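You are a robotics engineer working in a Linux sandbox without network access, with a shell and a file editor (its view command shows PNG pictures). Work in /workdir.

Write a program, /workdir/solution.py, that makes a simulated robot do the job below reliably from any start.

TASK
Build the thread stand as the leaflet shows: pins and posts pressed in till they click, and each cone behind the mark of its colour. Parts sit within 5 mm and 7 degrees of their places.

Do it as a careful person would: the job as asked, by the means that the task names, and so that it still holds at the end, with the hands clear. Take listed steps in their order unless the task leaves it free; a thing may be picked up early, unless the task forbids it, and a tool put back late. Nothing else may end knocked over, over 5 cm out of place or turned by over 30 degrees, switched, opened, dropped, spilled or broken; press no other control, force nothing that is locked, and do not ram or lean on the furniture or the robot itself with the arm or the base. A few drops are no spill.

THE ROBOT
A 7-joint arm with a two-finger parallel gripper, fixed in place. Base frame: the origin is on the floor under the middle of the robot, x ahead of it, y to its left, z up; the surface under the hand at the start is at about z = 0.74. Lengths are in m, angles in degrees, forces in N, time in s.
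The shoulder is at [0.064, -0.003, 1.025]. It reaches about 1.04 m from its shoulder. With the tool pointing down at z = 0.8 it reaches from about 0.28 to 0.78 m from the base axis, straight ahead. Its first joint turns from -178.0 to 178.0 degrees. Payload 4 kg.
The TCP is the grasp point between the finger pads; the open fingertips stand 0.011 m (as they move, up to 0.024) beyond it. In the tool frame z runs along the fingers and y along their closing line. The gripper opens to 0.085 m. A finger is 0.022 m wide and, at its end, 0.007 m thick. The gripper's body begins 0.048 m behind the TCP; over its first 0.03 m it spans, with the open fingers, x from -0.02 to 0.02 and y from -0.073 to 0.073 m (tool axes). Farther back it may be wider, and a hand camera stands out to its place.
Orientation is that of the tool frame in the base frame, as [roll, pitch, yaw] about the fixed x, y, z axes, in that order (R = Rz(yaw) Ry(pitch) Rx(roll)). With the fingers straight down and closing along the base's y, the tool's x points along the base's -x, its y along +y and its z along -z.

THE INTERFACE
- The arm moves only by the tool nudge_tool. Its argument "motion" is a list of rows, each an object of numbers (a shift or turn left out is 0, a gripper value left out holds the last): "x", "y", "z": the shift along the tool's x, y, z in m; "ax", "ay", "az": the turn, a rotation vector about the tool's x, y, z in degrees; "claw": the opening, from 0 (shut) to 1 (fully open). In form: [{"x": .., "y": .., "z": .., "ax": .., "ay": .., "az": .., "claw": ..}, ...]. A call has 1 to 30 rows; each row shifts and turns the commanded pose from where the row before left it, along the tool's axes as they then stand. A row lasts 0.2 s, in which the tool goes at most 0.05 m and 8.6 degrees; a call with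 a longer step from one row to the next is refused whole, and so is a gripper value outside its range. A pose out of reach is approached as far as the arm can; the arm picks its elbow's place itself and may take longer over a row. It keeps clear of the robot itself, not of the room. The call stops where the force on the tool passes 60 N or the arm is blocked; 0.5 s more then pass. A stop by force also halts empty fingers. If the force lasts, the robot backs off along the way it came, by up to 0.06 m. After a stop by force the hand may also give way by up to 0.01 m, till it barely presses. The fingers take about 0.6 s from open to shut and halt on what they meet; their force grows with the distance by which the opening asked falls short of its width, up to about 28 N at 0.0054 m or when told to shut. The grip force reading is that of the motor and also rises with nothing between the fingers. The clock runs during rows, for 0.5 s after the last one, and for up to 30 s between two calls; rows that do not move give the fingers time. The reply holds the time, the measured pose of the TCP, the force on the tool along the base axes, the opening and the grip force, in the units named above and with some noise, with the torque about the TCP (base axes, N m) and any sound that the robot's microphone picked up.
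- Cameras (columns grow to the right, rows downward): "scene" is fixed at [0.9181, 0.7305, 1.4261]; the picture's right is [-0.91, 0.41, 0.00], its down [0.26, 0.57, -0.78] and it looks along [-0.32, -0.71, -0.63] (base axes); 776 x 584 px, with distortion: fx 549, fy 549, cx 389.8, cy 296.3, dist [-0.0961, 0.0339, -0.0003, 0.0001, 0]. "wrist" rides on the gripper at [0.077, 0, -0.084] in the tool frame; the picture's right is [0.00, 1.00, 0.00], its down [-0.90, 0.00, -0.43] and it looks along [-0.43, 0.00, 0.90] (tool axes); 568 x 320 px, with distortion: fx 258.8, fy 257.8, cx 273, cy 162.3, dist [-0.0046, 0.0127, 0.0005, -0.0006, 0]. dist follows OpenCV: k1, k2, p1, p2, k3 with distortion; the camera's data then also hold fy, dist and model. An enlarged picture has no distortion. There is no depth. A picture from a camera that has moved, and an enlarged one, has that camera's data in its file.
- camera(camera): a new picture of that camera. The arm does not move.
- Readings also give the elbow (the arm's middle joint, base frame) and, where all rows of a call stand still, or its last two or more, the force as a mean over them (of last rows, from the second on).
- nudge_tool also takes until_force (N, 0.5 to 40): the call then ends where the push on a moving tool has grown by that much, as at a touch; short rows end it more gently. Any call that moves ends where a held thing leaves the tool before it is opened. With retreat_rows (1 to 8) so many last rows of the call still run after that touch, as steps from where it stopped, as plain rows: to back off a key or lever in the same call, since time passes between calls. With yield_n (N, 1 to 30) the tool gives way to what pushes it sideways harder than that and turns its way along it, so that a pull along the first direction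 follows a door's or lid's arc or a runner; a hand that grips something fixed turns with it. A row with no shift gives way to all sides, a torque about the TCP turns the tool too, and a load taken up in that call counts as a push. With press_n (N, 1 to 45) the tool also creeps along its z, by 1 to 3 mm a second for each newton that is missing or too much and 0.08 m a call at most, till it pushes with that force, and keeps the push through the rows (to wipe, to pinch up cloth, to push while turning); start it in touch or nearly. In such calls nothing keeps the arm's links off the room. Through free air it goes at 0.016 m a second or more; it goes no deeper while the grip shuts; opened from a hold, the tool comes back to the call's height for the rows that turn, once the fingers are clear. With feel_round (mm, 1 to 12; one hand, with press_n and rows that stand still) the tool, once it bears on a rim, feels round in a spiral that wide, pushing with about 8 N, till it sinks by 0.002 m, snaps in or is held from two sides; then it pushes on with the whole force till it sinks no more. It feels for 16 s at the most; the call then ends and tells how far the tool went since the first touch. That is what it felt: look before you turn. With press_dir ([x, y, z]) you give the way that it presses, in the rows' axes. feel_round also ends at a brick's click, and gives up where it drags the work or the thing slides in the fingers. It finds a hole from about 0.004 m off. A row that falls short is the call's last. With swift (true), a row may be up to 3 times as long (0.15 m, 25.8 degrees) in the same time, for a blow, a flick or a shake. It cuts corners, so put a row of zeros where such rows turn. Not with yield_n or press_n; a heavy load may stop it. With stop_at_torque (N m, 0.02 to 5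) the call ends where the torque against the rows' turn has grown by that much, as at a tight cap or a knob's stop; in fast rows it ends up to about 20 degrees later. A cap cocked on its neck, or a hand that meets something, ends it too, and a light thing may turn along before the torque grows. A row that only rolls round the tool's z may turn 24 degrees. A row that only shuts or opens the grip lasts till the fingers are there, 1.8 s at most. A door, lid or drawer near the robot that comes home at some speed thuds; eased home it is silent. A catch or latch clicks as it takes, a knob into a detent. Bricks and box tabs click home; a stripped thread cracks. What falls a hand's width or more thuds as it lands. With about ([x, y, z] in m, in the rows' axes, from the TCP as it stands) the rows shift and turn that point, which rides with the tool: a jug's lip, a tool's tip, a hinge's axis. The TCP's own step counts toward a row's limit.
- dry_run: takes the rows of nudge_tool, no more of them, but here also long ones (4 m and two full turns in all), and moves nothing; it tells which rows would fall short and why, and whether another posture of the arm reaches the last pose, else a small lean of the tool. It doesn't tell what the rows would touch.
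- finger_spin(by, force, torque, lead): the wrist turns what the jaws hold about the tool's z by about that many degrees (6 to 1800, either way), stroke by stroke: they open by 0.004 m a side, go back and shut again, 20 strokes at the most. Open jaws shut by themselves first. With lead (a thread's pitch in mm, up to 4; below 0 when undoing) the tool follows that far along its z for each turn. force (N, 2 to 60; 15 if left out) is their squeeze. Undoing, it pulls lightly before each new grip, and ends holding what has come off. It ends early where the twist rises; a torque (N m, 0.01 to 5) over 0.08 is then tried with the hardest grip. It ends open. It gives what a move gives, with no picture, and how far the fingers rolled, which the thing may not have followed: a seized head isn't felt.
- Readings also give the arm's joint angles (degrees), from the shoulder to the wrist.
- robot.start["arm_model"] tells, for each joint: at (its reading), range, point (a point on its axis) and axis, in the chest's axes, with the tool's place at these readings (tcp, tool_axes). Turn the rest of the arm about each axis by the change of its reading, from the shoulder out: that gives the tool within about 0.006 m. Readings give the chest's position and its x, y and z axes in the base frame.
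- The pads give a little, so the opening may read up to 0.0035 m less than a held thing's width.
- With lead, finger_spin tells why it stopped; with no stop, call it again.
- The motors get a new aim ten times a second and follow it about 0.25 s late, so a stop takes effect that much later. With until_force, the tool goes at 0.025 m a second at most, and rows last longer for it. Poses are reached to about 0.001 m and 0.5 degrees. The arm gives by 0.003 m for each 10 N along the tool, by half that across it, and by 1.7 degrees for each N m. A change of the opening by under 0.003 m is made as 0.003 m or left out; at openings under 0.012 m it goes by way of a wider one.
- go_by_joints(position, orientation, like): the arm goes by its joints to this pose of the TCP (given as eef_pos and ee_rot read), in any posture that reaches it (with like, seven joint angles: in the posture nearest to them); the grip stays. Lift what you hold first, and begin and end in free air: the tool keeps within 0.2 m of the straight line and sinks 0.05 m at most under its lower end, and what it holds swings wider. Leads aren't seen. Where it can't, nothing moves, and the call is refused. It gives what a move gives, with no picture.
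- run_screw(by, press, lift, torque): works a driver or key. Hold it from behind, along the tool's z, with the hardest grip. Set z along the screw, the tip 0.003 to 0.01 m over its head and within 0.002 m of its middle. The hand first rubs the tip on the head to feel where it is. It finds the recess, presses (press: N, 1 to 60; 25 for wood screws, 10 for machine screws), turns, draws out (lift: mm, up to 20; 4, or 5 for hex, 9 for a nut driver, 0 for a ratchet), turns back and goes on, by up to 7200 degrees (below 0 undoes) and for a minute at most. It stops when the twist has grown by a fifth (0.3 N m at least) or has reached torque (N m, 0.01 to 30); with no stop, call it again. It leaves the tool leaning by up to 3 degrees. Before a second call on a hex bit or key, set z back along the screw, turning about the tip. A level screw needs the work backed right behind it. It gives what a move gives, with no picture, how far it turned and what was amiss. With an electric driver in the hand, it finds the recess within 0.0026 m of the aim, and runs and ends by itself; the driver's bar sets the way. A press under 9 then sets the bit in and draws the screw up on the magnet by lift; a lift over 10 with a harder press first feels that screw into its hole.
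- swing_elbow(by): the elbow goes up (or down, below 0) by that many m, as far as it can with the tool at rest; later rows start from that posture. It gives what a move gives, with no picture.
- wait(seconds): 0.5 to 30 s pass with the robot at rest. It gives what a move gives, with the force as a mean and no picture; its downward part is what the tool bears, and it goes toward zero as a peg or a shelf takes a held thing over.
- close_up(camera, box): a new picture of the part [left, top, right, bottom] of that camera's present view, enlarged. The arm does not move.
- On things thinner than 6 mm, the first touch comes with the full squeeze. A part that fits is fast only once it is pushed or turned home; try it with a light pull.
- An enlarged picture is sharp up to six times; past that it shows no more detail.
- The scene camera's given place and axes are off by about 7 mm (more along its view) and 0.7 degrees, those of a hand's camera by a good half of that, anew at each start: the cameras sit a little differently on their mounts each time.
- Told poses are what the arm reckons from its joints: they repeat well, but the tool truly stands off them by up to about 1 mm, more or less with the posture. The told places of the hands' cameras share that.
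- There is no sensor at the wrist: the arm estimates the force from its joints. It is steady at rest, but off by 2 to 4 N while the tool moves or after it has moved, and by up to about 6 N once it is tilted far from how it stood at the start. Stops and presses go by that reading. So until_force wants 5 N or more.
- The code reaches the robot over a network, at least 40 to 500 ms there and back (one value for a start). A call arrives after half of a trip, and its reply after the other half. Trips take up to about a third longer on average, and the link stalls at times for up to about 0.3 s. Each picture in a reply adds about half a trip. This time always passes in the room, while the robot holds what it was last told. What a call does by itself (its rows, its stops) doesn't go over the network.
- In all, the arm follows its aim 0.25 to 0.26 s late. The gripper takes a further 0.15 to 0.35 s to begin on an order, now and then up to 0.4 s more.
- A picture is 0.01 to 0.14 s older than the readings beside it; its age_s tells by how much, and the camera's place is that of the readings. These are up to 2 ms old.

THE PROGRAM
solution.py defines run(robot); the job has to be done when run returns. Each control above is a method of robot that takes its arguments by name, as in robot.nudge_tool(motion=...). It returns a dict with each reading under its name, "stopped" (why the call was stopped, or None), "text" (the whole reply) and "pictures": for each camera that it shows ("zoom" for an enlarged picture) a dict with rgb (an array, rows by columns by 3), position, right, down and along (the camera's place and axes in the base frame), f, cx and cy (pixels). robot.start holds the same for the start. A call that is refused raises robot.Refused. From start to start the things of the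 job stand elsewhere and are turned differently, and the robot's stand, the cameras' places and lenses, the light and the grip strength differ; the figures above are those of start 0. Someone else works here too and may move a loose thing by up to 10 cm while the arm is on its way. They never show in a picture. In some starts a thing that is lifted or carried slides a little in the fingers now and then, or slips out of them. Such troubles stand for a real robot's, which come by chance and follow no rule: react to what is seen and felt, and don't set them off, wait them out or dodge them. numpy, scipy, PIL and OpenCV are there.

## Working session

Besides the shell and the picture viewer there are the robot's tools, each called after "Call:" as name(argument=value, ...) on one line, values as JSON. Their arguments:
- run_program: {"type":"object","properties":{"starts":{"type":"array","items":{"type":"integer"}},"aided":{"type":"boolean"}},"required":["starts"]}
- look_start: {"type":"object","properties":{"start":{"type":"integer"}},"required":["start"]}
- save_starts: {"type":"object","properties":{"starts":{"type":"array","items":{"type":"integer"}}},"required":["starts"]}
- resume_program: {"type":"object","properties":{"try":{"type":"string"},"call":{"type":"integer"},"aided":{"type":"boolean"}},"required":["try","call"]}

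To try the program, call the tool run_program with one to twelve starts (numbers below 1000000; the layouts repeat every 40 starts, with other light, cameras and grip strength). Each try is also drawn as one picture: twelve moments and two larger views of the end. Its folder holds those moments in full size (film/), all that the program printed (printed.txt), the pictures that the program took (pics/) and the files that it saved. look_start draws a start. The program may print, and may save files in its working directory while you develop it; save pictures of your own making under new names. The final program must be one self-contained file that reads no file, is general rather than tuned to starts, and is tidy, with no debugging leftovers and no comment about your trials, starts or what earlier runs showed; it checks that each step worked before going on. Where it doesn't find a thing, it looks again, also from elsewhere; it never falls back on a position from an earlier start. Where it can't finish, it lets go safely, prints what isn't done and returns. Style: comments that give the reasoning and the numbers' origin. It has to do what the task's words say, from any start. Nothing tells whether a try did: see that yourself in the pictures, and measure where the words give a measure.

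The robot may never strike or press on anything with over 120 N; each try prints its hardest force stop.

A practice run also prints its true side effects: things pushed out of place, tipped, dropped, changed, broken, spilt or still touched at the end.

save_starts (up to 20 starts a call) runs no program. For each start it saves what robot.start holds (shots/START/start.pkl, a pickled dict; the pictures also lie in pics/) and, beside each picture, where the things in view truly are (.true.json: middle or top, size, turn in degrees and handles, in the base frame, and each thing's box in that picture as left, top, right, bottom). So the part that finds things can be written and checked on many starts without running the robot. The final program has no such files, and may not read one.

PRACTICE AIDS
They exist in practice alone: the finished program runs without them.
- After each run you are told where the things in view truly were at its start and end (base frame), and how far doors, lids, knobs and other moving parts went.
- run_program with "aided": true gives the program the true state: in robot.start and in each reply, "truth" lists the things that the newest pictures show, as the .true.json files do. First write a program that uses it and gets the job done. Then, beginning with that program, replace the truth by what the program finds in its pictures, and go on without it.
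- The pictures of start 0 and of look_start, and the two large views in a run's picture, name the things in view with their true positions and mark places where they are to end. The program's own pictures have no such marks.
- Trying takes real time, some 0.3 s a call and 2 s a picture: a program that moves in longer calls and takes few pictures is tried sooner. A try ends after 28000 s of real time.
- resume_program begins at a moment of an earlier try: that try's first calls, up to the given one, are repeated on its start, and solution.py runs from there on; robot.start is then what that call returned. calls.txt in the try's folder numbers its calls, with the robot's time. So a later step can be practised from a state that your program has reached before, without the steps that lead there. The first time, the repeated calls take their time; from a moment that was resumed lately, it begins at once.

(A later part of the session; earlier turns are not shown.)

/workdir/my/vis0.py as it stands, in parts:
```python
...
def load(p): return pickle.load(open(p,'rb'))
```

```bash
cd /workdir/my; sed -n 1,270p p4.py
```

```text
# ---------------------------------------------------------------- the job

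# How each part is held: the height over its foot and the depth behind the fingertips at which its axis
# crosses the pads, and the hand's tilts, best first. Saucers and holders need 30 degrees, so that their
# pin passes between the gripper's body and the camera; holders are taken by their straight lower end.
GRIPS = {PIN: (0.100, 0.024, (15, 28, 40)),
         POST: (0.202, 0.024, (20, 32, 8)),
         SAUCER: (0.010, 0.010, (30, 40)),
         HOLDER: (0.022, 0.014, (30, 42)),
         GUIDE: (0.004, 0.008, (15, 25)),
         **{cone: (0.085, 0.014, (25, 12, 38)) for cone in CONES.values()}}
WIDTHS = {PIN: 0.008, POST: 0.010, SAUCER: 0.054, HOLDER: 0.035, GUIDE: 0.022,
          **{cone: 0.043 for cone in CONES.values()}}
# The height of each part's foot on the stand, and the height at which it first meets its hole or rod.
PIN_TOP, POST_TOP = ROD_FOOT + PIN.height, ROD_FOOT + POST.height
SEATS = {PIN: (ROD_FOOT, DECK), POST: (ROD_FOOT, DECK), SAUCER: (DECK, PIN_TOP),
         HOLDER: (DECK + SAUCER.height, PIN_TOP), GUIDE: (ROD_FOOT + 0.215, POST_TOP),
         **{cone: (DECK + SAUCER.height, PIN_TOP) for cone in CONES.values()}}
GUIDE_REST = BOARD + 0.008      # the guide comes on two blocks

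HOVER = 0.06                    # over a grasp: the fingertips are then clear of the part's top
STATIONS = [(0.55, 0.0), (0.55, 0.28), (0.55, -0.28)]       # their views cover what the arm can reach
FARTHER_STATIONS = [(0.63, 0.18), (0.63, -0.18), (0.48, 0.42), (0.48, -0.42)]
SURVEY_HEIGHT = 1.14
SURVEY_BOX = (95, 0, 473, 213)  # the part of the view that the open fingers leave free
WORK_X = 0.69                   # with the base here, the arm reaches over the posts with its wrist upright
PECKS = [0 * X] + [turn(a * UP) @ X * r for r, turns in ((0.002, range(0, 360, 90)), (0.004, range(0, 360, 45)))
                   for a in turns]          # the chamfers catch from 1.8 mm off


def opening(shape):
    """Wide enough for errors and, round a rod, for the camera to see it between the fingers."""
    return max(WIDTHS[shape] + 0.014, 0.04)


def upright(axis):
    """The least turn that stands this axis up."""
    normal = np.cross(axis, UP)
    return turn(unit(normal) * np.degrees(np.arctan2(length(normal), axis[2])))


class Builder:
    def __init__(self, robot):
        self.arm = Arm(robot)
        self.base = self.leaflet = self.marks = self.to_do = None
        self.loose = []         # what stands about on the table
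        self.built = []         # (shape, hole) of what is on the stand
        self.held = None        # the part in the hand, in the tool frame
        self.origin = None      # the tool's pose when it took that part

    # ---- keeping clear

    def seat(self, shape, y):
        """The part as it belongs on the stand; its floor is the top of what is stacked around it."""
        foot = self.base.point([HOLE_ROW, y, SEATS[shape][0] - TABLE])
        around = [SEATS[s][0] + s.height for s, at in self.built if at == y and s not in (shape, GUIDE)]
        floor = max(around + [DECK]) if shape in RODS else 0
        return Thing(shape, foot, self.base.axes, floor)

    def stand(self):
        return [self.seat(*part) for part in self.built]

    def clearance(self, poses, balls, ignore=None):
        """The least distance between the balls, carried through the poses, and the things on the table."""
        places = np.array([place + balls[:, :3] @ axes.T for place, axes in poses])
        things = self.loose + self.stand() + [self.base, self.leaflet]
        return min([(t.distance(places) - balls[:, 3]).min() for t in things if t is not None and t is not ignore]
                   + [1.0])

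    def travel(self, place, axes, width=None):
        """Up, over and down, as low as is clear. Nothing overhangs here, so rising is always safe."""
        arm = self.arm
        place, start = np.array(place, float), (arm.place, arm.axes)
        balls = np.vstack([hand_balls(arm.width), hand_balls(width or arm.width)])
        if self.held:
            part = self.held.balls()
            balls = np.vstack([balls, part, part - [*(arm.axes[2] * 0.015), 0]])     # it may slide down a little
        for margin, inwards in itertools.product((0.018, 0.01, 0.003), (0, 0.06, 0.12)):
            for z in np.arange(min(start[0][2], place[2]), 1.25, 0.015):
                up = np.r_[start[0][:2], max(z, start[0][2])], start[1]
                over = np.r_[place[:2], max(z, place[2])], axes
                middle, middle_axes = between(up, over, [0.5])[0]
                way = [up, (middle - inwards * X, middle_axes), over] if inwards else [up, over]
                poses = [p for a, b in zip(way, way[1:])
                         for p in between(a, b, np.linspace(0, 1, steps_for(a, b, 0.015, 5) + 1))]
                if min(arm.spare_reach(*pose) for pose in way) < 0.005:
                    break
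                if self.clearance(poses, balls) > margin:
                    for pose in way + [(place, axes)]:
                        if pose is over or steps_for(arm.aim, pose, 0.002, 1) > 1:
                            arm.move(*pose, width=None if pose is up else width)
                    return
        raise Trouble('there is no clear way')

    # ---- finding things

    def view_from(self, station):
        self.travel([*station, SURVEY_HEIGHT], hand(0, 25), None if self.held else OPEN)      # looks straight down
        return self.arm.picture(SURVEY_BOX)

    def hide_parts(self, picture):
        """Marks what the parts on the stand and in the hand hide of the base."""
        return picture.hide_behind(self.stand() + ([self.carried()] if self.held else []))

    def find_base(self):
        for station in STATIONS + FARTHER_STATIONS:
            picture = self.view_from(station)
            if self.base is None:
                self.arm.white = self.arm.white * white_of(picture)
                picture = self.arm.picture(SURVEY_BOX)
            base = find_bar(self.hide_parts(picture), BASE, 'white', TABLE)
            if base is None:
                continue
            turned = Thing(BASE, base.foot, base.axes @ turn(180 * UP))
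            if self.base is None and not read_marks(picture, base) and not read_marks(picture, turned):
                continue
            if not read_marks(picture, base) if self.base is None else base.axes[:, 0] @ self.base.axes[:, 0] < 0:
                base = turned
            self.base, _ = fit(base, [picture], on_level(base, 0.002))
            return picture
        raise Trouble('the base was not found')

    def calibrate(self, first):
        """Looks at the base from near and far and from both sides; the side views pass over the posts."""
        pictures = [first]
        for yaw, tilt, offset in ((0, 25, (-0.05, 0, 0.14)), (0, 10, (-0.08, 0, 0.24)),
                                  (55, 35, (-0.04, -0.04, 0.28)), (-55, 35, (-0.04, 0.04, 0.28))):
            self.travel(self.base.foot + offset, hand(yaw, tilt))
            pictures.append(self.arm.close_up(self.base.point(BASE.sides[:, :3]), 0.01))
        mount = find_mount(pictures, self.base)
        if mount is None:
            raise Trouble('the holes of the base were not seen well enough to calibrate the camera')
        self.arm.mount = mount
        self.base, _ = fit(self.base, pictures, on_level(self.base, 0.003))
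        self.marks = read_marks(pictures[1], self.base) or read_marks(first, self.base)

    def check_base(self):
        """Follows the base if it has shifted a little; tells whether it is still about there."""
        base, share = fit(self.base, [self.hide_parts(self.arm.picture())], on_level(self.base, 0.002))
        if share > 0.55:
            self.base = base
        return share > 0.55

    def measure_rod(self, shape, foot, picture):
        """A rod in the socket or hole at `foot`, in which it can lean by 5 degrees."""
        rod = Thing(shape, foot, floor=foot[2] + SOCKET.height)
        pivot = foot + 0.011 * UP
        return fit(rod, [picture], [rod.swing(X, 2, pivot), rod.swing(Y, 2, pivot)] + on_level(rod, 0.0003))

    def survey(self, station):
        """Renews what is known about the loose things in view of the station."""
        picture = self.view_from(station)
        self.loose = [t for t in self.loose if t.shape in RODS + (SOCKET,)
                      or not picture.shows(np.vstack([t.point(t.shape.spine), t.top]), 25).all()]
        guide = None if self.count(GUIDE) else find_bar(picture, GUIDE, 'teal', GUIDE_REST)
        self.loose += [guide] if guide else []
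        for shape in LOOKS:
            others = [t for t in self.loose if t.shape not in RODS] + self.stand() + [self.base]
            found = find_standing(picture, shape, others)
            if shape is not SOCKET:
                self.loose += found
            else:
                empty = [s for s in self.loose if s.shape is SOCKET and picture.shows(s.top)
                         and not any(r.shape in RODS and length(r.foot - s.foot) < 0.01 for r in self.loose)]
                for socket in found + empty:
                    if self.count(PIN) < len(PIN_HOLES) or self.count(POST) < len(POST_HOLES):
                        self.examine_socket(socket)

    def examine_socket(self, socket):
        """Makes sure that this is a socket, and sees what stands in it."""
        picture = self.arm.close_up([socket.foot, socket.foot + PIN.height * UP], 0.025)
        self.loose = [t for t in self.loose if t is not socket]
        socket, share = fit(socket, [picture], on_level(socket, 0.003))
        if share > 0.55:
            rod, share = max((self.measure_rod(shape, socket.foot, picture) for shape in RODS), key=lambda r: r[1])
            self.loose += [socket, rod] if share > 0.55 else [socket]

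    def count(self, shape):
        return sum(t.shape is shape for t in self.loose) + sum(s is shape for s, _ in self.built)

    def candidates(self, shape):
        """The loose parts of this shape; if none is known, it looks for one from everywhere."""
        for station in STATIONS[::-1] + FARTHER_STATIONS:
            if any(t.shape is shape for t in self.loose):
                break
            self.survey(station)
        return [t for t in self.loose if t.shape is shape]

    # ---- the base

    def draw_base_near(self):
        """Hooks the open fingers over the base's far side and slides it to where the arm can build on it."""
        arm = self.arm

        def hook(x, y, height):
            # As upright as the arm reaches, since leaning fingers climb onto the base.
            tilt = max(np.degrees(np.arcsin((x - arm.shoulder[0] - arm.arm_length + 0.035) / arm.hand_length)), -2)
            axes = hand(0, tilt)
            return np.array([x, y, TABLE + height + 0.011 * (abs(axes[2, 0]) - axes[2, 2])]), axes

        for _ in range(3):
            self.travel(self.base.foot + [-0.05, 0, 0.16], hand(0, 25), OPEN)
            if not self.check_base():
                self.find_base()
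            x, y, _ = self.base.foot
            if x < WORK_X + 0.012:
                return
            side = BASE.size[0] / 2
            self.travel(*hook(x + side + 0.02, y, 0.045), OPEN)
            if not arm.move(*hook(x + side + 0.02, y, 0.003), step=0.015, touch=8):
                for goal in np.linspace(x + side + 0.008, WORK_X + side, 4):
                    arm.move(*hook(goal, y, 0.003 if goal > x + side else 0.0), step=0.008, loaded=True)
                arm.move(arm.place + 0.008 * X, step=0.01, loaded=True)
                self.base.foot[0] = arm.place[0] - side - 0.019
            arm.move(arm.place + 0.05 * UP, loaded=True)
        raise Trouble('the base did not come within reach')

    # ---- taking a part

    def grasps(self, part):
        """Tool poses that hold the part, each with how unhandy it is."""
        height, depth, tilts = GRIPS[part.shape]
        tip = fingertip(WIDTHS[part.shape])
        if part.shape is GUIDE:
            frames = [part.axes @ turn(a * UP) for a in (90, -90)]
        else:
            frames = [upright(part.axes[:, 2]).T @ turn(a * UP) for a in range(-105, 106, 15)]
        for (rank, tilt), frame in itertools.product(enumerate(tilts), frames):
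            axes = frame @ hand(0, tilt)
            place = part.point(height * UP) - (tip - depth) * axes[:, 2]
            lowest = (place + tip * axes[:, 2])[2] - 0.011 * abs(axes[2, 0])
            support = BOARD if part.foot[2] > BOARD - 0.004 else TABLE
            place[2] += max(support + 0.0012 - lowest, 0)       # fingertips that touch the board would drag it
            off_line = abs(bearing(turn(-bearing(part.foot) * UP) @ frame[:, 0]))
            if abs(bearing(frame[:, 0])) < 110:
                yield place, axes, 0.003 * rank + 0.00003 * off_line

    def best_pose(self, options, widths, rise, ignore=None):
        """Of (place, axes, cost), the one that is most in the clear and in reach on its way down by `rise`."""
        balls = np.vstack([hand_balls(w) for w in widths])
        best = None
        for place, axes, cost in options:
            spare = self.arm.spare_reach(place + (rise + 0.02) * UP, axes)
            if spare > 0.008:
                poses = [(place + z * UP, axes) for z in np.linspace(0, rise, int(rise / 0.015) + 2)]
                room = self.clearance(poses, balls, ignore)
                worth = min(room, 0.012) + 0.1 * min(spare, 0.04) - cost
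                if room > 0.001 and (best is None or worth > best[0]):
                    best = worth, place, axes
        return best

    def plan_grasp(self, part):
        widths = opening(part.shape), WIDTHS[part.shape]
        return self.best_pose(self.grasps(part), widths, HOVER, ignore=part)

    def measure_loose(self, part):
        """The part as a close look shows it; None if it isn't there."""
        if part.shape in RODS:
            picture = self.arm.close_up([part.foot + SOCKET.height * UP, part.top], 0.014)
            socket = Thing(SOCKET, part.foot)
            socket, share = fit(socket, [picture], on_level(socket, 0.002))
            seen, share = self.measure_rod(part.shape, (socket if share > 0.45 else part).foot, picture)
            return seen if share > 0.55 else None
        picture = self.arm.close_up(part.balls()[:, :3], 0.015)
        freedoms = on_level(part, 0.004) + [part.shift(UP, 0.003), part.swing(X, 0.3), part.swing(Y, 0.3)]
        seen, share = fit(part, [picture], freedoms)
        return seen if share > 0.6 else None
```

```bash
cd /workdir/my; sed -n 271,530p p4.py; cat dev.py mk.sh lg.sh sub.py smoke.py rp.py dd.py
```

```text
    def fetch(self, shape):
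        """Takes up a part of this shape."""
        arm = self.arm
        plans = [(self.plan_grasp(part), part) for part in self.candidates(shape)]
        if not any(plan for plan, _ in plans):
            raise Trouble('the hand cannot get at one' if plans else 'none was found')
        (_, place, axes), part = max((p for p in plans if p[0]), key=lambda p: p[0][0])
        for _ in range(4):
            self.travel(place + HOVER * UP, axes, opening(shape))
            seen = self.measure_loose(part)
            self.loose.remove(part)
            if seen is None:
                raise Trouble('it is no longer where it was')
            self.loose.append(seen)
            shifted, part = length(seen.top - part.top), seen
            if shifted < 0.004:
                break
            # It may still be on the move, and may now stand near something else.
            _, place, axes = self.plan_grasp(part) or (0, place, axes)
        else:
            raise Trouble('it keeps moving')
        place, axes, _ = min(self.grasps(part), key=lambda g: length(turn_vector(g[1].T @ axes)))
        arm.move(place + HOVER * UP, axes)
        self.loose.remove(part)
        if arm.move(place, step=0.007, touch=7) and arm.place[2] > place[2] + 0.004:
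            raise Trouble('the fingers met something on the way down')
        arm.grip(0)
        if abs(arm.width - WIDTHS[shape]) > 0.0035:
            raise Trouble('the fingers did not close on it')
        arm.holding, self.origin = arm.width, (arm.place, arm.axes)
        # The pads centre the part between them and square it to themselves.
        foot, axes = arm.axes.T @ (part.foot - arm.place), arm.axes.T @ part.axes
        square = (Rotation.align_vectors(axes[:, [2]].T * [1, 0, 1], axes[:, [2]].T)[0]).as_matrix()
        self.held = Thing(shape, foot * [1, 0, 1], square @ axes)
        arm.move(arm.place + 0.035 * part.axes[:, 2], step=0.01, loaded=True)

    def carried(self):
        arm = self.arm
        return Thing(self.held.shape, arm.place + arm.axes @ self.held.foot, arm.axes @ self.held.axes)

    def measure_held(self):
        """Sees how the part sits in the fingers now. Dark parts show poorly there, so a slide must be clear."""
        arm, part = self.arm, self.carried()
        picture = arm.close_up(part.balls()[:, :3], 0.012)
        across = arm.axes[:, 1]
        ahead = np.cross(across, UP)
        play = [part.shift(ahead, 0.0007), part.shift(across, 0.0007), part.swing(across, 0.5, arm.place),
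                part.swing(ahead, 0.1, arm.place), part.swing(UP, 0.5 if part.shape is GUIDE else 0.01)]
        stayed, share = fit(part, [picture], [part.shift(UP, 0.0007)] + play, swept=3)
        slid = part.moved(part.shift(UP, -0.01))
        slid, slid_share = fit(slid, [picture], [part.shift(UP, 0.006)] + play, swept=3)
        part, share = (slid, slid_share) if slid_share > share + 0.07 else (stayed, share)
        if share > 0.45:
            self.held = Thing(part.shape, arm.axes.T @ (part.foot - arm.place), arm.axes.T @ part.axes)

    # ---- putting it on the stand

    def pose_for(self, foot, axes, heading=None):
        """The tool pose nearest to `axes` that has the held part upright on `foot`, and its y along `heading`."""
        axes = upright(axes @ self.held.axes[:, 2]) @ axes
        if heading is not None:
            axes = turn(((bearing(heading) - bearing(axes @ self.held.axes[:, 1]) + 90) % 180 - 90) * UP) @ axes
        return foot - axes @ self.held.foot, axes

    def plan_release(self, y):
        """The tool's axes in which the hand has most room to lower the part on its seat and to open."""
        shape = self.held.shape
        foot, axes = self.seat(shape, y).foot, self.arm.axes
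        heading = self.base.axes[:, 1] if shape is GUIDE else None
        level = upright(axes @ self.held.axes[:, 2]) @ axes
        level = turn(-bearing(level[:, 0]) * UP) @ level
        yaws = (-90, 90) if shape is GUIDE else range(-60, 61, 10)
        options = [(*self.pose_for(foot, turn(yaw * UP) @ level, heading), 0.00006 * abs(yaw) + 1e-6 * yaw)
                   for yaw in yaws]
        rise = SEATS[shape][1] - SEATS[shape][0] + 0.02
        best = self.best_pose(options, (opening(shape), WIDTHS[shape]), rise)
        if best is None:
            raise Trouble('the hand has no room at its place')
        return best[2]

    def sight(self, y, axes, aside):
        """Holds the part beside and over what it goes in or on, and measures the middle of that."""
        arm, shape = self.arm, self.held.shape
        for _ in range(2):
            middle = self.base.point([HOLE_ROW, y, SEATS[shape][1] - TABLE])
            self.travel(*self.pose_for(middle + aside + 0.035 * UP, axes))
            base_seen = shape is not GUIDE and self.check_base()        # the guide hides the base
            if shape in RODS:
                nominal = self.base.point([HOLE_ROW, y, BASE.height])
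                seen = find_hole(arm.close_up(nominal, 0.014), self.base, y)
            else:
                # A cone is wide inside, so it is the holder that centres it. Rods lean even when clicked in.
                target = self.seat({SAUCER: PIN, HOLDER: PIN, GUIDE: POST}.get(shape, HOLDER), y)
                leans = [target.swing(X, 0.8), target.swing(Y, 0.8)] if target.shape in RODS else []
                nominal = target.top
                target, share = fit(target, [arm.close_up(nominal, 0.014)], leans + on_level(target, 0.0007))
                seen = target.top if share > 0.5 else None
            if seen is not None or base_seen:
                return np.r_[(nominal if seen is None else seen)[:2], middle[2]]
            self.find_base()
        raise Trouble('its place on the stand was not seen')

    def line_up(self, y):
        """Measures the held part and its seat; gives the tool's place where they meet, at home, and its axes."""
        shape, axes = self.held.shape, self.plan_release(y)
        outward, heading = unit(axes[:, 0] * [1, 1, 0]), None
        if shape is GUIDE:
            aside = -0.04 * outward - 0.035 * unit(self.base.foot * [1, 1, 0])
            ends = [self.sight(at, axes, aside) for at in POST_HOLES]
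            middle, heading = np.mean(ends, 0), ends[0] - ends[1]
        else:
            middle = self.sight(y, axes, -(shape.r.max() + 0.014) * outward)
        self.measure_held()
        meeting, axes = self.pose_for(middle, axes, heading)
        home = meeting + (self.seat(shape, y).foot - middle) * (1 if shape in (SAUCER, HOLDER) else UP)
        return meeting, home, axes

    def insert(self, y):
        """Lowers the held part on its seat by touch; if it lands on a rim, it feels round for the way in."""
        arm, shape = self.arm, self.held.shape
        meeting, home, axes = self.line_up(y)
        depth = meeting[2] - home[2]
        arm.move(meeting + 0.03 * UP, axes)
        for peck in PECKS:
            arm.settle(meeting + peck + 0.006 * UP, axes)
            for _ in range(2):      # the force estimate drifts, so a stop on the way down gets a second go
                arm.move(home + peck - 0.008 * UP, step=0.007, touch=6)
                sunk = meeting[2] - arm.place[2]
                if not 0.007 < sunk < depth - 0.007:
                    break
            if sunk > 0.007 or arm.clicked:
                break
            arm.move([*arm.place[:2], meeting[2] + 0.006], step=0.007, loaded=True)
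        else:
            raise Trouble('it does not find its way in')
        if shape in RODS:
            self.press()
        elif sunk < depth - 0.007:
            raise Trouble('it sticks on the way down')

    def press(self):
        """Pushes the rod in steps of about 3 N till it clicks, against the arm's drift under the load."""
        arm = self.arm
        start = arm.place
        while not arm.clicked and arm.force[2] < 45 and arm.aim[0][2] > start[2] - 0.045:
            drift = (arm.place - start) * [1, 1, 0]
            arm.move(arm.aim[0] - 0.8 * drift - 0.0025 * UP, step=0.005, loaded=True)
        arm.move([*start[:2], arm.place[2]], step=0.01, loaded=True)
        if not arm.clicked:
            raise Trouble('it does not click')

    def let_go(self):
        """Opens and rises straight up till the fingers are clear of the part and of its pin."""
        arm, part = self.arm, self.carried()
        self.held = None
        arm.grip(opening(part.shape))
        arm.move([*arm.place[:2], max(part.top[2], SEATS[part.shape][1]) + 0.04], step=0.02, loaded=True)

    def is_seated(self, shape, y):
        """Looks whether the part is on its seat, to within 6 mm."""
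        part = self.seat(shape, y)
        above = np.r_[part.foot[:2], max(part.top[2], SEATS[shape][1]) + (0.09 if shape is GUIDE else 0.05)]
        self.travel(above - 0.01 * X, hand(0, 25), opening(shape))
        picture = self.arm.close_up(part.balls()[:, :3], 0.01)
        freedoms = [part.shift(UP, 0.004)] + on_level(part, 0.0005 if shape in RODS else 0.001)
        seen, share = fit(part, [picture], freedoms, swept=3)
        return share > 0.5 and length(seen.top - part.top) < 0.006

    def take_stock(self, shape, y):
        """After a mishap: looks around the place of it, and tells whether the part has ended on its seat."""
        arm = self.arm
        place = arm.place
        if length((place - self.seat(shape, y).foot)[:2]) < 0.06 and self.is_seated(shape, y):
            if shape not in RODS or arm.clicked:
                return True
            self.loose.append(self.seat(shape, y))      # not clicked in, so it is taken up again
        self.survey(min(STATIONS, key=lambda s: length(s - place[:2])))
        return False

    def install(self, shape, y):
        """Puts one part on the stand, starting afresh from whatever a mishap has left."""
        arm = self.arm
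        arm.clicked = False
        for attempt in range(8):
            try:
                if self.held is None:
                    if attempt and self.take_stock(shape, y):
                        return
                    self.fetch(shape)
                self.insert(y)
                self.let_go()
                if self.is_seated(shape, y):
                    return
                raise Trouble('it is not on its seat')
            except Trouble as trouble:
                print(f'{shape.name}: {trouble}')
                self.back_off(shape)
                if isinstance(trouble, Stuck) and self.held is None:
                    arm.unfold()
        raise Trouble(f'the {shape.name} could not be put in place')

    def back_off(self, shape):
        """Rises out of whatever the hand was at; empty fingers open first."""
        arm = self.arm
        try:
            if not arm.holding:
                self.held = None
                arm.grip(max(opening(shape), arm.width))
            arm.move([*arm.place[:2], arm.place[2] + 0.04], step=0.02, loaded=True)
        except Trouble:
            self.held = None

    def give_up(self):
        """Puts a held part back where it came from and takes the hand clear."""
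        arm = self.arm
        if self.held:
            place, axes = self.origin
            self.travel(place + 0.05 * UP, axes)
            arm.move(place - 0.003 * UP, step=0.007, touch=6)
            self.let_go()
        arm.move([*arm.place[:2], SURVEY_HEIGHT], loaded=True)

    def steps(self):
        """The leaflet's steps in their order. The far post goes first, so that none is carried over another."""
        return ([(shape, y) for shape in (PIN, SAUCER, HOLDER) for y in PIN_HOLES]
                + [(CONES[self.marks[y]], y) for y in PIN_HOLES[::-1]]
                + [(POST, y) for y in POST_HOLES] + [(GUIDE, 0.0)])

    def build(self):
        self.arm.unfold()
        first = self.find_base()
        self.leaflet = find_leaflet(self.arm.picture(), self.base)
        self.calibrate(first)
        for station in STATIONS[::-1][:2]:
            self.survey(station)
        self.draw_base_near()
        self.to_do = self.steps()
        while self.to_do:
            self.install(*self.to_do[0])
            self.built.append(self.to_do.pop(0))
        self.travel([*STATIONS[0], SURVEY_HEIGHT], hand(0, 25))


def run(robot):
    builder = Builder(robot)
    try:
        builder.build()
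        print('The thread stand is built.')
    except Trouble as trouble:
        left = 'everything' if builder.to_do is None else ', '.join(shape.name for shape, _ in builder.to_do)
        print(f'Stopped, because {trouble}. Not in place: {left or "nothing"}.')
        try:
            builder.give_up()
        except Trouble as trouble:
            print(f'The hand stays where it is, because {trouble}.')


# ======== DEV ONLY ========
import pickle, time, traceback, os, sys
np.set_printoptions(precision=4, suppress=True, linewidth=200)
_L = open('log.txt', 'w'); _S = dict(n=0, truth=[], t=0, pic=0, calls=0)
def _log(*a): print('%5.0f c%d' % (_S['t'], _S['calls']), *a, file=_L, flush=True)
_SH = {'spool pin': PIN, 'tall post': POST, 'felted saucer': SAUCER, 'cone holder': HOLDER, 'thread guide': GUIDE, 'thread stand base': BASE, **{c + ' overlocker cone': s for c, s in CONES.items()}}
class _Spy:
    def __init__(s, r): s.r = r; s.start = r.start; s.Refused = r.Refused
    def __getattr__(s, k):
        def f(**a):
            o = getattr(s.r, k)(**a); _S['calls'] += 1
            _S['t'] = o.get('t', _S['t']); _S['truth'] = o.get('truth', _S['truth'])
            _S['j'] = o.get('joint angles', _S.get('j'))
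            for th in o.get('truth', []):
                key = th['name']; c = np.array(th['centre']); old = _S.setdefault('pos', {}).setdefault(key, [])
                if not any(length(c - q) < 0.008 for q in old):
                    old.append(c); b = _S.get('b')
                    if _S['calls'] > 25 and (key != 'thread stand base' or _S['calls'] > 37) and not (b and b.held and b.held.shape is _SH.get(key)) and key in _SH: _log('   ~moved', key, c, 'tilt', th['tilt'], 'tcp', b.arm.place if b else '')
            h = [l for l in o['text'].split('\n') if l.startswith('heard')]
            if (o.get('stopped') or h) and 'eef_pos' in o: _log('   .', 'touch' if 'changed by as much' in (o['stopped'] or '') else (o['stopped'] or '')[:90], h or '', o['eef_pos'], 'F', o['contact_force'], 'w', o['width'])
            return o
        return f
def _err(t):
    c = t.point(t.shape.height / 2 * UP)
    T = [k for k in _S['truth'] if _SH.get(k['name']) is t.shape]
    if not T: return ''
    k = min(T, key=lambda k: length(c - k['centre']))
    return 'err %s tilt %s' % (((c - k['centre']) * 1e3).round(1), k['tilt'])
_fit = fit
def fit(thing, pictures, freedoms, swept=2):
    t, q = _fit(thing, pictures, freedoms, swept); who = sys._getframe(1).f_code.co_name
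    if who != 'find_mount' and sys._getframe(2).f_code.co_name not in ('find_mount', '<dictcomp>'):
        _S['n'] += 1
        _log(' f%d' % _S['n'], who, t.shape.name, 'q %.2f' % q, t.foot, 'd', ((t.top - thing.top) * 1e3).round(1), 'lean %.1f' % t.lean, _err(t))
        p = pictures[-1]; im = np.ascontiguousarray(np.clip(p.rgb, 0, 255).astype(np.uint8)[:, :, ::-1])
        for u in p.outline(t)[1]: cv2.circle(im, tuple(int(v * 16) for v in u), 10, (255, 0, 255), -1, cv2.LINE_AA, 4)
        os.makedirs('f', exist_ok=True); cv2.imwrite('f/%d.jpg' % _S['n'], im)
        pickle.dump((thing.shape.name, thing.foot, thing.axes, thing.floor, np.array(freedoms), swept, [(p.data, p.mount_, p.white_, p.blockers) for p in pictures[-1:]], _S['truth'], who), open('f/%d.pkl' % _S['n'], 'wb'))
    return t, q
_pi = Picture.__init__
def _pinit(s, data, mount=np.zeros(6), white=np.ones(3)): _pi(s, data, mount, white); s.data, s.mount_, s.white_ = data, mount, white
Picture.__init__ = _pinit
def _wrap(name, show=lambda b, r: ''):
    f = getattr(Builder, name)
    def g(b, *a, **k):
        t0 = time.process_time(); _S['b'] = b
        try: r = f(b, *a, **k)
        except Trouble as e:
            if not getattr(e, 'seen', 0): _log('!!', name, e, b.arm.place, _S['j']); e.seen = 1
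            raise
        _log(name, *[getattr(x, 'name', x) for x in a if not callable(x) and not isinstance(x, Picture)][:2], show(b, r), 'cpu %.1f' % (time.process_time() - t0)); return r
    setattr(Builder, name, g)
_wrap('install', lambda b, r: _S['j']); _wrap('calibrate', lambda b, r: (b.arm.mount, b.marks, b.leaflet.foot)); _wrap('draw_base_near', lambda b, r: b.base.foot)
_wrap('survey', lambda b, r: ' '.join('%s(%.0f,%.0f)' % (t.shape.name[:3], *t.foot[:2] * 1e3) for t in b.loose))
_wrap('fetch', lambda b, r: 'yaw %.0f w %.4f' % (bearing(b.arm.axes[:, 0]), b.arm.width)); _wrap('insert', lambda b, r: 'yaw %.0f %s' % (bearing(b.arm.axes[:, 0]), _err(b.carried())))
_run = run
def run(robot):
    try: _run(_Spy(robot))
    except Exception: traceback.print_exc(file=_L); _L.flush(); print(traceback.format_exc()[-500:])
cd /workdir/my; cat p1.py p2.py p3.py p4.py > final.py; if [ "$1" = final ]; then cp final.py ../solution.py; else cat final.py dev.py > ../solution.py; fi; python -m py_compile ../solution.py; rm -rf ../__pycache__
# summary of logs: lg.sh RUNNO
for d in /workdir/runs/$1_*; do echo "== $(basename $d) $(tail -1 $d/printed.txt | cut -c1-80) | $(tail -1 $d/log.txt | cut -c1-12)"; grep -a '!!\|~moved\|Traceback\|Error\|left the\|thud' $d/log.txt | cut -c1-170 | head -${2:-12}; done
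def sub(f, *pairs):
    s=open(f).read()
    for a,b in pairs:
        assert s.count(a)==1,(f,s.count(a),a)
        s=s.replace(a,b)
    open(f,'w').write(s)
def span(f, a, b, new):
    s=open(f).read(); i=s.index(a); j=s.index(b,i) if b else len(s)
    open(f,'w').write(s[:i]+new+s[j:])
import pickle,runpy,os,numpy as np
from scipy.spatial.transform import Rotation as R
os.makedirs('/tmp/sm',exist_ok=True); os.chdir('/tmp/sm')
S=pickle.load(open('/workdir/shots/0/start.pkl','rb'))
class Rb:
    class Refused(Exception): pass
    start=S; p=np.array(S['eef_pos']); A=R.from_euler('xyz',S['ee_rot'],degrees=True).as_matrix(); w=.085
    def rep(s): return {**{k:v for k,v in S.items() if k!='pictures'},'eef_pos':list(s.p),'ee_rot':list(R.from_matrix(s.A).as_euler('xyz',degrees=True)),'width':s.w,'truth':[dict(name='spool pin',centre=[0,0,0],tilt=0)]}
    def nudge_tool(s,motion,**k):
        for r in motion:
            s.p=s.p+s.A@[r.get(c,0) for c in 'xyz']; s.A=s.A@R.from_rotvec([r.get('a'+c,0) for c in 'xyz'],degrees=True).as_matrix(); s.w=r.get('claw',s.w/.085)*.085
        return s.rep()
    def go_by_joints(s,position,orientation,like): s.p=np.array(position); s.A=R.from_euler('xyz',orientation,degrees=True).as_matrix(); return s.rep()
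    def camera(s,camera): return dict(text='',stopped=None,pictures={camera:S['pictures'][camera]})
    def close_up(s,camera,box): return dict(text='',stopped=None,pictures={'zoom':S['pictures'][camera]})
runpy.run_path('/workdir/solution.py')['run'](Rb())
from final import *
import json,glob,pickle,os
from PIL import Image
from dd import draw,tile
np.set_printoptions(precision=4,suppress=True,linewidth=180)
SH={s.name:s for s in (PIN,POST,SAUCER,HOLDER,GUIDE,BASE,SOCKET,*CONES.values())}
def data(f):
    d=json.load(open(f[:-4]+'.json')); d['rgb']=np.array(Image.open(f).convert('RGB')); return d
def fitin(run,n):
    name,foot,axes,floor,fr,sw,pics,truth,who=pickle.load(open(f'/workdir/runs/{run}/f/{n}.pkl','rb'))
    p=Picture(*pics[0][:3]); p.blockers=pics[0][3]
    return Thing(SH.get(name,PIN),foot,axes,floor),p,fr,sw,truth
from p1 import *
import pickle,glob
np.set_printoptions(precision=4,suppress=True,linewidth=160)
def load(p): return pickle.load(open(p,'rb'))
def draw(pic,things,k=1):
    im=np.ascontiguousarray(np.clip(pic.rgb,0,255).astype(np.uint8)[:,:,::-1]); im=cv2.resize(im,None,fx=k,fy=k,interpolation=cv2.INTER_CUBIC)
    for t in things:
        _,uv,n,s=pic.outline(t)
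        for a,b in zip((uv+.5)*k-.5,n):
            cv2.line(im,tuple((a*16).astype(int)),tuple(((a+3*b)*16).astype(int)),(255,0,255),1,cv2.LINE_AA,4)
    return im
def tile(ims,cols,out='a.png',w=None):
    h=max(i.shape[0] for i in ims);W=max(i.shape[1] for i in ims)
    ims=[np.pad(i,((0,h-i.shape[0]),(0,W-i.shape[1]),(0,0))) for i in ims]; ims+=[0*ims[0]]*(-len(ims)%cols)
    im=np.vstack([np.hstack(ims[i:i+cols]) for i in range(0,len(ims),cols)])
    if w: im=cv2.resize(im,(w,im.shape[0]*w//im.shape[1]),interpolation=cv2.INTER_AREA)
    cv2.imwrite(out,im)
SH={'spool pin':PIN,'tall post':POST,'felted saucer':SAUCER,'cone holder':HOLDER,'thread guide':GUIDE,'thread stand base':BASE,**{c+' overlocker cone':s for c,s in CONES.items()}}
def things(truth): return [Thing(SH[t['name']],[*t['centre'][:2],t['foot_top_z'][0]],turn((t['yaw']-90)*UP)) for t in truth]
def flat(t,s=.002): return [t.shift(X,s),t.shift(Y,s)]+([t.swing(UP,1)] if isinstance(t.shape,Bar) else [])
```

```bash
cd /workdir; ls runs/019_start103 | head; sh my/lg.sh 019 6; grep -a -n 'touch\|insert' runs/019_start103/log.txt | head -20 | cut -c1-170
```

```text
calls.txt
f
film.png
log.txt
printed.txt
solution.py
== 019_start103 Stopped, because the pin could not be put in place. Not in place: pin, pin, sauc |   224 c196 !
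  187 c158 !! insert the arm did not get there: it fell short [ 0.6851 -0.009   0.8786] [-9.8, 42.1, -15.5, 80.6, 15.3, 43.4, -10.1]
  190 c160 !! insert the arm did not get there: it fell short [ 0.68   -0.0098  0.8998] [-10.1, 40.9, -16.0, 78.2, 14.1, 48.6, -8.9]
  195 c167 !! insert the arm did not get there: it fell short [ 0.6822 -0.0097  0.8772] [-10.5, 42.2, -16.4, 80.8, 15.8, 43.8, -10.6]
  198 c169 !! insert the arm did not get there: it fell short [ 0.68   -0.0107  0.9016] [-10.8, 41.1, -17.0, 77.6, 14.6, 49.5, -9.3]
  204 c176 !! insert the arm did not get there: it fell short [ 0.6845 -0.0094  0.8792] [-10.1, 42.2, -15.7, 80.2, 15.0, 44.1, -9.8]
  206 c178 !! insert the arm did not get there: it fell short [ 0.6797 -0.0109  0.8999] [-10.1, 41.2, -16.0, 77.4, 13.9, 49.7, -8.8]
== 019_start110 Stopped, because the pin could not be put in place. Not in place: pin, saucer, s |   529 c415  
  256 c183 !! insert it does not find its way in [ 0.6855 -0.0905  0.8688] [-17.5, 43.7, -14.4, 79.0, 11.4, 43.4, 1.3]
  292 c214 !! insert it does not click [ 0.6827 -0.0889  0.8343] [-16.7, 46.1, -13.0, 81.4, 11.2, 38.7, 1.2]
  330 c247 !! insert it does not click [ 0.6823 -0.0871  0.8152] [-15.9, 47.5, -11.7, 82.5, 10.6, 36.0, 1.1]
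  369 c280 !! insert it does not click [ 0.6822 -0.0882  0.8141] [-16.5, 47.7, -12.5, 82.4, 11.4, 36.1, 1.2]
  407 c313 !! insert it does not click [ 0.683  -0.0878  0.8132] [-15.8, 47.7, -11.5, 82.3, 10.4, 36.0, 1.4]
  446 c346 !! insert it does not click [ 0.6823 -0.0886  0.8125] [-16.0, 47.6, -11.7, 83.0, 11.1, 35.1, 0.8]
== 019_start112 The thread stand is built. |   560 c385 i
  312 c221    ~moved cone holder [0.707 0.274 0.768] tilt 0 tcp [0.7452 0.2457 0.8826]
  312 c222 !! fetch it is no longer where it was [0.7448 0.2446 0.8375] [8.3, 51.7, -16.1, 76.0, 12.5, 24.4, 4.6]
== 019_start113 The thread stand is built. |   590 c405 i
  162 c126    ~moved felted saucer [ 0.751 -0.248  0.753] tilt 0 tcp [ 0.7446 -0.2243  0.8322]
  163 c127    ~moved felted saucer [ 0.753 -0.312  0.753] tilt 0 tcp [ 0.7446 -0.2243  0.8322]
  168 c129 !! fetch the fingers did not close on it [ 0.7444 -0.226   0.7741] [-23.3, 55.5, -7.3, 80.2, 12.2, 14.7, -5.1]
  242 c176 !! fetch the hand cannot get at one [ 0.6759 -0.0088  0.922 ] [-10.3, 33.5, -13.9, 91.4, 14.1, 31.5, -9.9]
== 019_start114 The thread stand is built. |   604 c403 i
== 019_start115 The thread stand is built. |   628 c392 i
  183 c126    ~moved felted saucer [ 0.754 -0.295  0.753] tilt 0 tcp [ 0.7451 -0.2248  0.832 ]
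  185 c127 !! fetch the fingers did not close on it [ 0.7459 -0.2245  0.7742] [-22.9, 55.6, -6.9, 79.9, 11.2, 14.8, -4.4]
== 019_start116 The thread stand is built. |   594 c399 i
== 019_start117 The thread stand is built. |   648 c408 i
== 019_start118 The thread stand is built. |   627 c386 i
== 019_start119 The thread stand is built. |   568 c401 i
== 019_start120 Stopped, because the guide could not be put in place. Not in place: guide. |   632 c427 !
  556 c383    . stopped in row 7: the held thing left the tool; the commanded pose is now the measured one ['heard: thud'] [0.6538, -0.25, 1.0383] F [-0.1, -0.3, -0.5] w 
  556 c383 !! insert it slipped out of the fingers [ 0.6538 -0.25    1.0383] [-21.8, 36.6, 3.2, 58.0, -3.1, 70.5, 6.0]
  566 c389 !! fetch it is no longer where it was [ 0.6475 -0.2919  0.835 ] [-27.1, 48.5, 2.7, 74.1, -8.9, 43.6, 21.6]
  576 c395 !! fetch it is no longer where it was [ 0.6482 -0.292   0.8346] [-26.9, 48.4, 3.0, 74.4, -9.2, 43.1, 21.7]
  586 c401 !! fetch it is no longer where it was [ 0.6489 -0.2911  0.8348] [-26.7, 48.3, 3.1, 74.7, -9.5, 42.7, 22.1]
  598 c407 !! fetch it is no longer where it was [ 0.6484 -0.291   0.8352] [-26.6, 48.4, 3.4, 74.3, -9.7, 43.4, 22.1]
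== 019_start121 The thread stand is built. |   566 c393 i
31:   82 c58    . touch  [0.6829, 0.0681, 0.8539] F [-0.4, -0.1, 0.8] w 0.0077
33:   88 c64 insert 0.078 yaw -0 err [-0.3  2.3 -0.8] tilt 1 cpu 0.3
43:  114 c84    . touch  [0.6814, -0.0094, 0.856] F [-0.6, -0.3, -1.6] w 0.0077
44:  120 c90    . touch  [0.6833, -0.0093, 0.8626] F [-1.7, -1.2, 1.5] w 0.0077
45:  127 c96    . touch  [0.6809, -0.0075, 0.8628] F [-0.2, -0.1, 2.1] w 0.0077
46:  133 c102    . touch  [0.6793, -0.0097, 0.8626] F [-0.9, -0.6, 2.7] w 0.0077
47:  139 c108    . touch  [0.6818, -0.0117, 0.8626] F [0.1, -0.4, 2.6] w 0.0077
48:  146 c114    . touch  [0.6863, -0.0091, 0.8538] F [0.1, -0.1, 1.8] w 0.0077
50:  156 c124 insert 0.0 yaw -0 err [ 1.6  1.4 -5.2] tilt 3 cpu 0.4
79:  187 c158 !! insert the arm did not get there: it fell short [ 0.6851 -0.009   0.8786] [-9.8, 42.1, -15.5, 80.6, 15.3, 43.4, -10.1]
81:  190 c160 !! insert the arm did not get there: it fell short [ 0.68   -0.0098  0.8998] [-10.1, 40.9, -16.0, 78.2, 14.1, 48.6, -8.9]
87:  195 c167 !! insert the arm did not get there: it fell short [ 0.6822 -0.0097  0.8772] [-10.5, 42.2, -16.4, 80.8, 15.8, 43.8, -10.6]
89:  198 c169 !! insert the arm did not get there: it fell short [ 0.68   -0.0107  0.9016] [-10.8, 41.1, -17.0, 77.6, 14.6, 49.5, -9.3]
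94:  204 c176 !! insert the arm did not get there: it fell short [ 0.6845 -0.0094  0.8792] [-10.1, 42.2, -15.7, 80.2, 15.0, 44.1, -9.8]
95:  206 c178 !! insert the arm did not get there: it fell short [ 0.6797 -0.0109  0.8999] [-10.1, 41.2, -16.0, 77.4, 13.9, 49.7, -8.8]
100:  216 c189    . touch  [0.6809, -0.0092, 0.8707] F [-1.7, -0.5, 1.3] w 0.0077
101:  217 c190 insert 0.0 yaw 0 err [-0.3  1.5  1. ] tilt 3 cpu 0.2
```

```bash
cd /workdir; ls start0/pics shots | head -60; python - <<'E'
import json
print(open('/workdir/shots/0/'+__import__('os').listdir('/workdir/shots/0')[0],'rb').name)
import glob
f=glob.glob('/workdir/shots/0/pics/*scene*.true.json')[0]
for t in json.load(open(f))['things'] if isinstance(json.load(open(f)),dict) else json.load(open(f)): print({k:v for k,v in t.items() if k!='box'})
E
```

```text
shots:
0
1
10
11
12
13
14
15
16
17
18
19
2
20
21
22
23
24
25
26
27
28
29
3
30
31
32
33
34
35
36
37
38
39
4
5
6
7
8
9

start0/pics:
000_scene.json
000_scene.png
000_wrist.json
000_wrist.png
/workdir/shots/0/start.pkl
{'name': 'thread stand base', 'centre': [0.75, -0.01, 0.751], 'size': [0.304, 0.09, 0.022], 'yaw': 90.0, 'tilt': 0, 'foot_top_z': [0.74, 0.762]}
{'name': 'felted saucer', 'centre': [0.75, -0.225, 0.753], 'size': [0.054, 0.054, 0.011], 'yaw': 90.0, 'tilt': 0, 'foot_top_z': [0.748, 0.759]}
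{'name': 'cone holder', 'centre': [0.75, 0.247, 0.768], 'size': [0.035, 0.033, 0.04], 'yaw': 90.0, 'tilt': 0, 'foot_top_z': [0.748, 0.788]}
{'name': 'red overlocker cone', 'centre': [0.66, 0.327, 0.803], 'size': [0.052, 0.052, 0.11], 'yaw': 90.0, 'tilt': 0, 'foot_top_z': [0.748, 0.858]}
{'name': 'felted saucer', 'centre': [0.66, -0.225, 0.753], 'size': [0.054, 0.054, 0.011], 'yaw': 90.0, 'tilt': 0, 'foot_top_z': [0.748, 0.759]}
{'name': 'cone holder', 'centre': [0.66, 0.247, 0.768], 'size': [0.035, 0.033, 0.04], 'yaw': 90.0, 'tilt': 0, 'foot_top_z': [0.748, 0.788]}
{'name': 'yellow overlocker cone', 'centre': [0.57, 0.327, 0.803], 'size': [0.052, 0.052, 0.11], 'yaw': 90.0, 'tilt': 0, 'foot_top_z': [0.748, 0.858]}
{'name': 'felted saucer', 'centre': [0.57, -0.225, 0.753], 'size': [0.054, 0.054, 0.011], 'yaw': 90.0, 'tilt': 0, 'foot_top_z': [0.748, 0.759]}
{'name': 'cone holder', 'centre': [0.57, 0.247, 0.768], 'size': [0.035, 0.033, 0.04], 'yaw': 90.0, 'tilt': 0, 'foot_top_z': [0.748, 0.788]}
{'name': 'blue overlocker cone', 'centre': [0.75, 0.327, 0.803], 'size': [0.052, 0.052, 0.11], 'yaw': 90.0, 'tilt': 0, 'foot_top_z': [0.748, 0.858]}
{'name': 'thread guide', 'centre': [0.66, -0.365, 0.761], 'size': [0.292, 0.022, 0.01], 'yaw': 180.0, 'tilt': 0, 'foot_top_z': [0.756, 0.766]}
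{'name': 'spool pin', 'centre': [0.75, 0.187, 0.81], 'size': [0.008, 0.008, 0.125], 'yaw': 90.0, 'tilt': 0, 'foot_top_z': [0.748, 0.873]}
{'name': 'spool pin', 'centre': [0.66, 0.187, 0.81], 'size': [0.008, 0.008, 0.125], 'yaw': 90.0, 'tilt': 0, 'foot_top_z': [0.748, 0.873]}
{'name': 'spool pin', 'centre': [0.57, 0.187, 0.81], 'size': [0.008, 0.008, 0.125], 'yaw': 90.0, 'tilt': 0, 'foot_top_z': [0.748, 0.873]}
{'name': 'tall post', 'centre': [0.69, -0.305, 0.864], 'size': [0.01, 0.01, 0.233], 'yaw': 90.0, 'tilt': 0, 'foot_top_z': [0.748, 0.981]}
{'name': 'tall post', 'centre': [0.59, -0.305, 0.864], 'size': [0.01, 0.01, 0.233], 'yaw': 90.0, 'tilt': 0, 'foot_top_z': [0.748, 0.981]}
```

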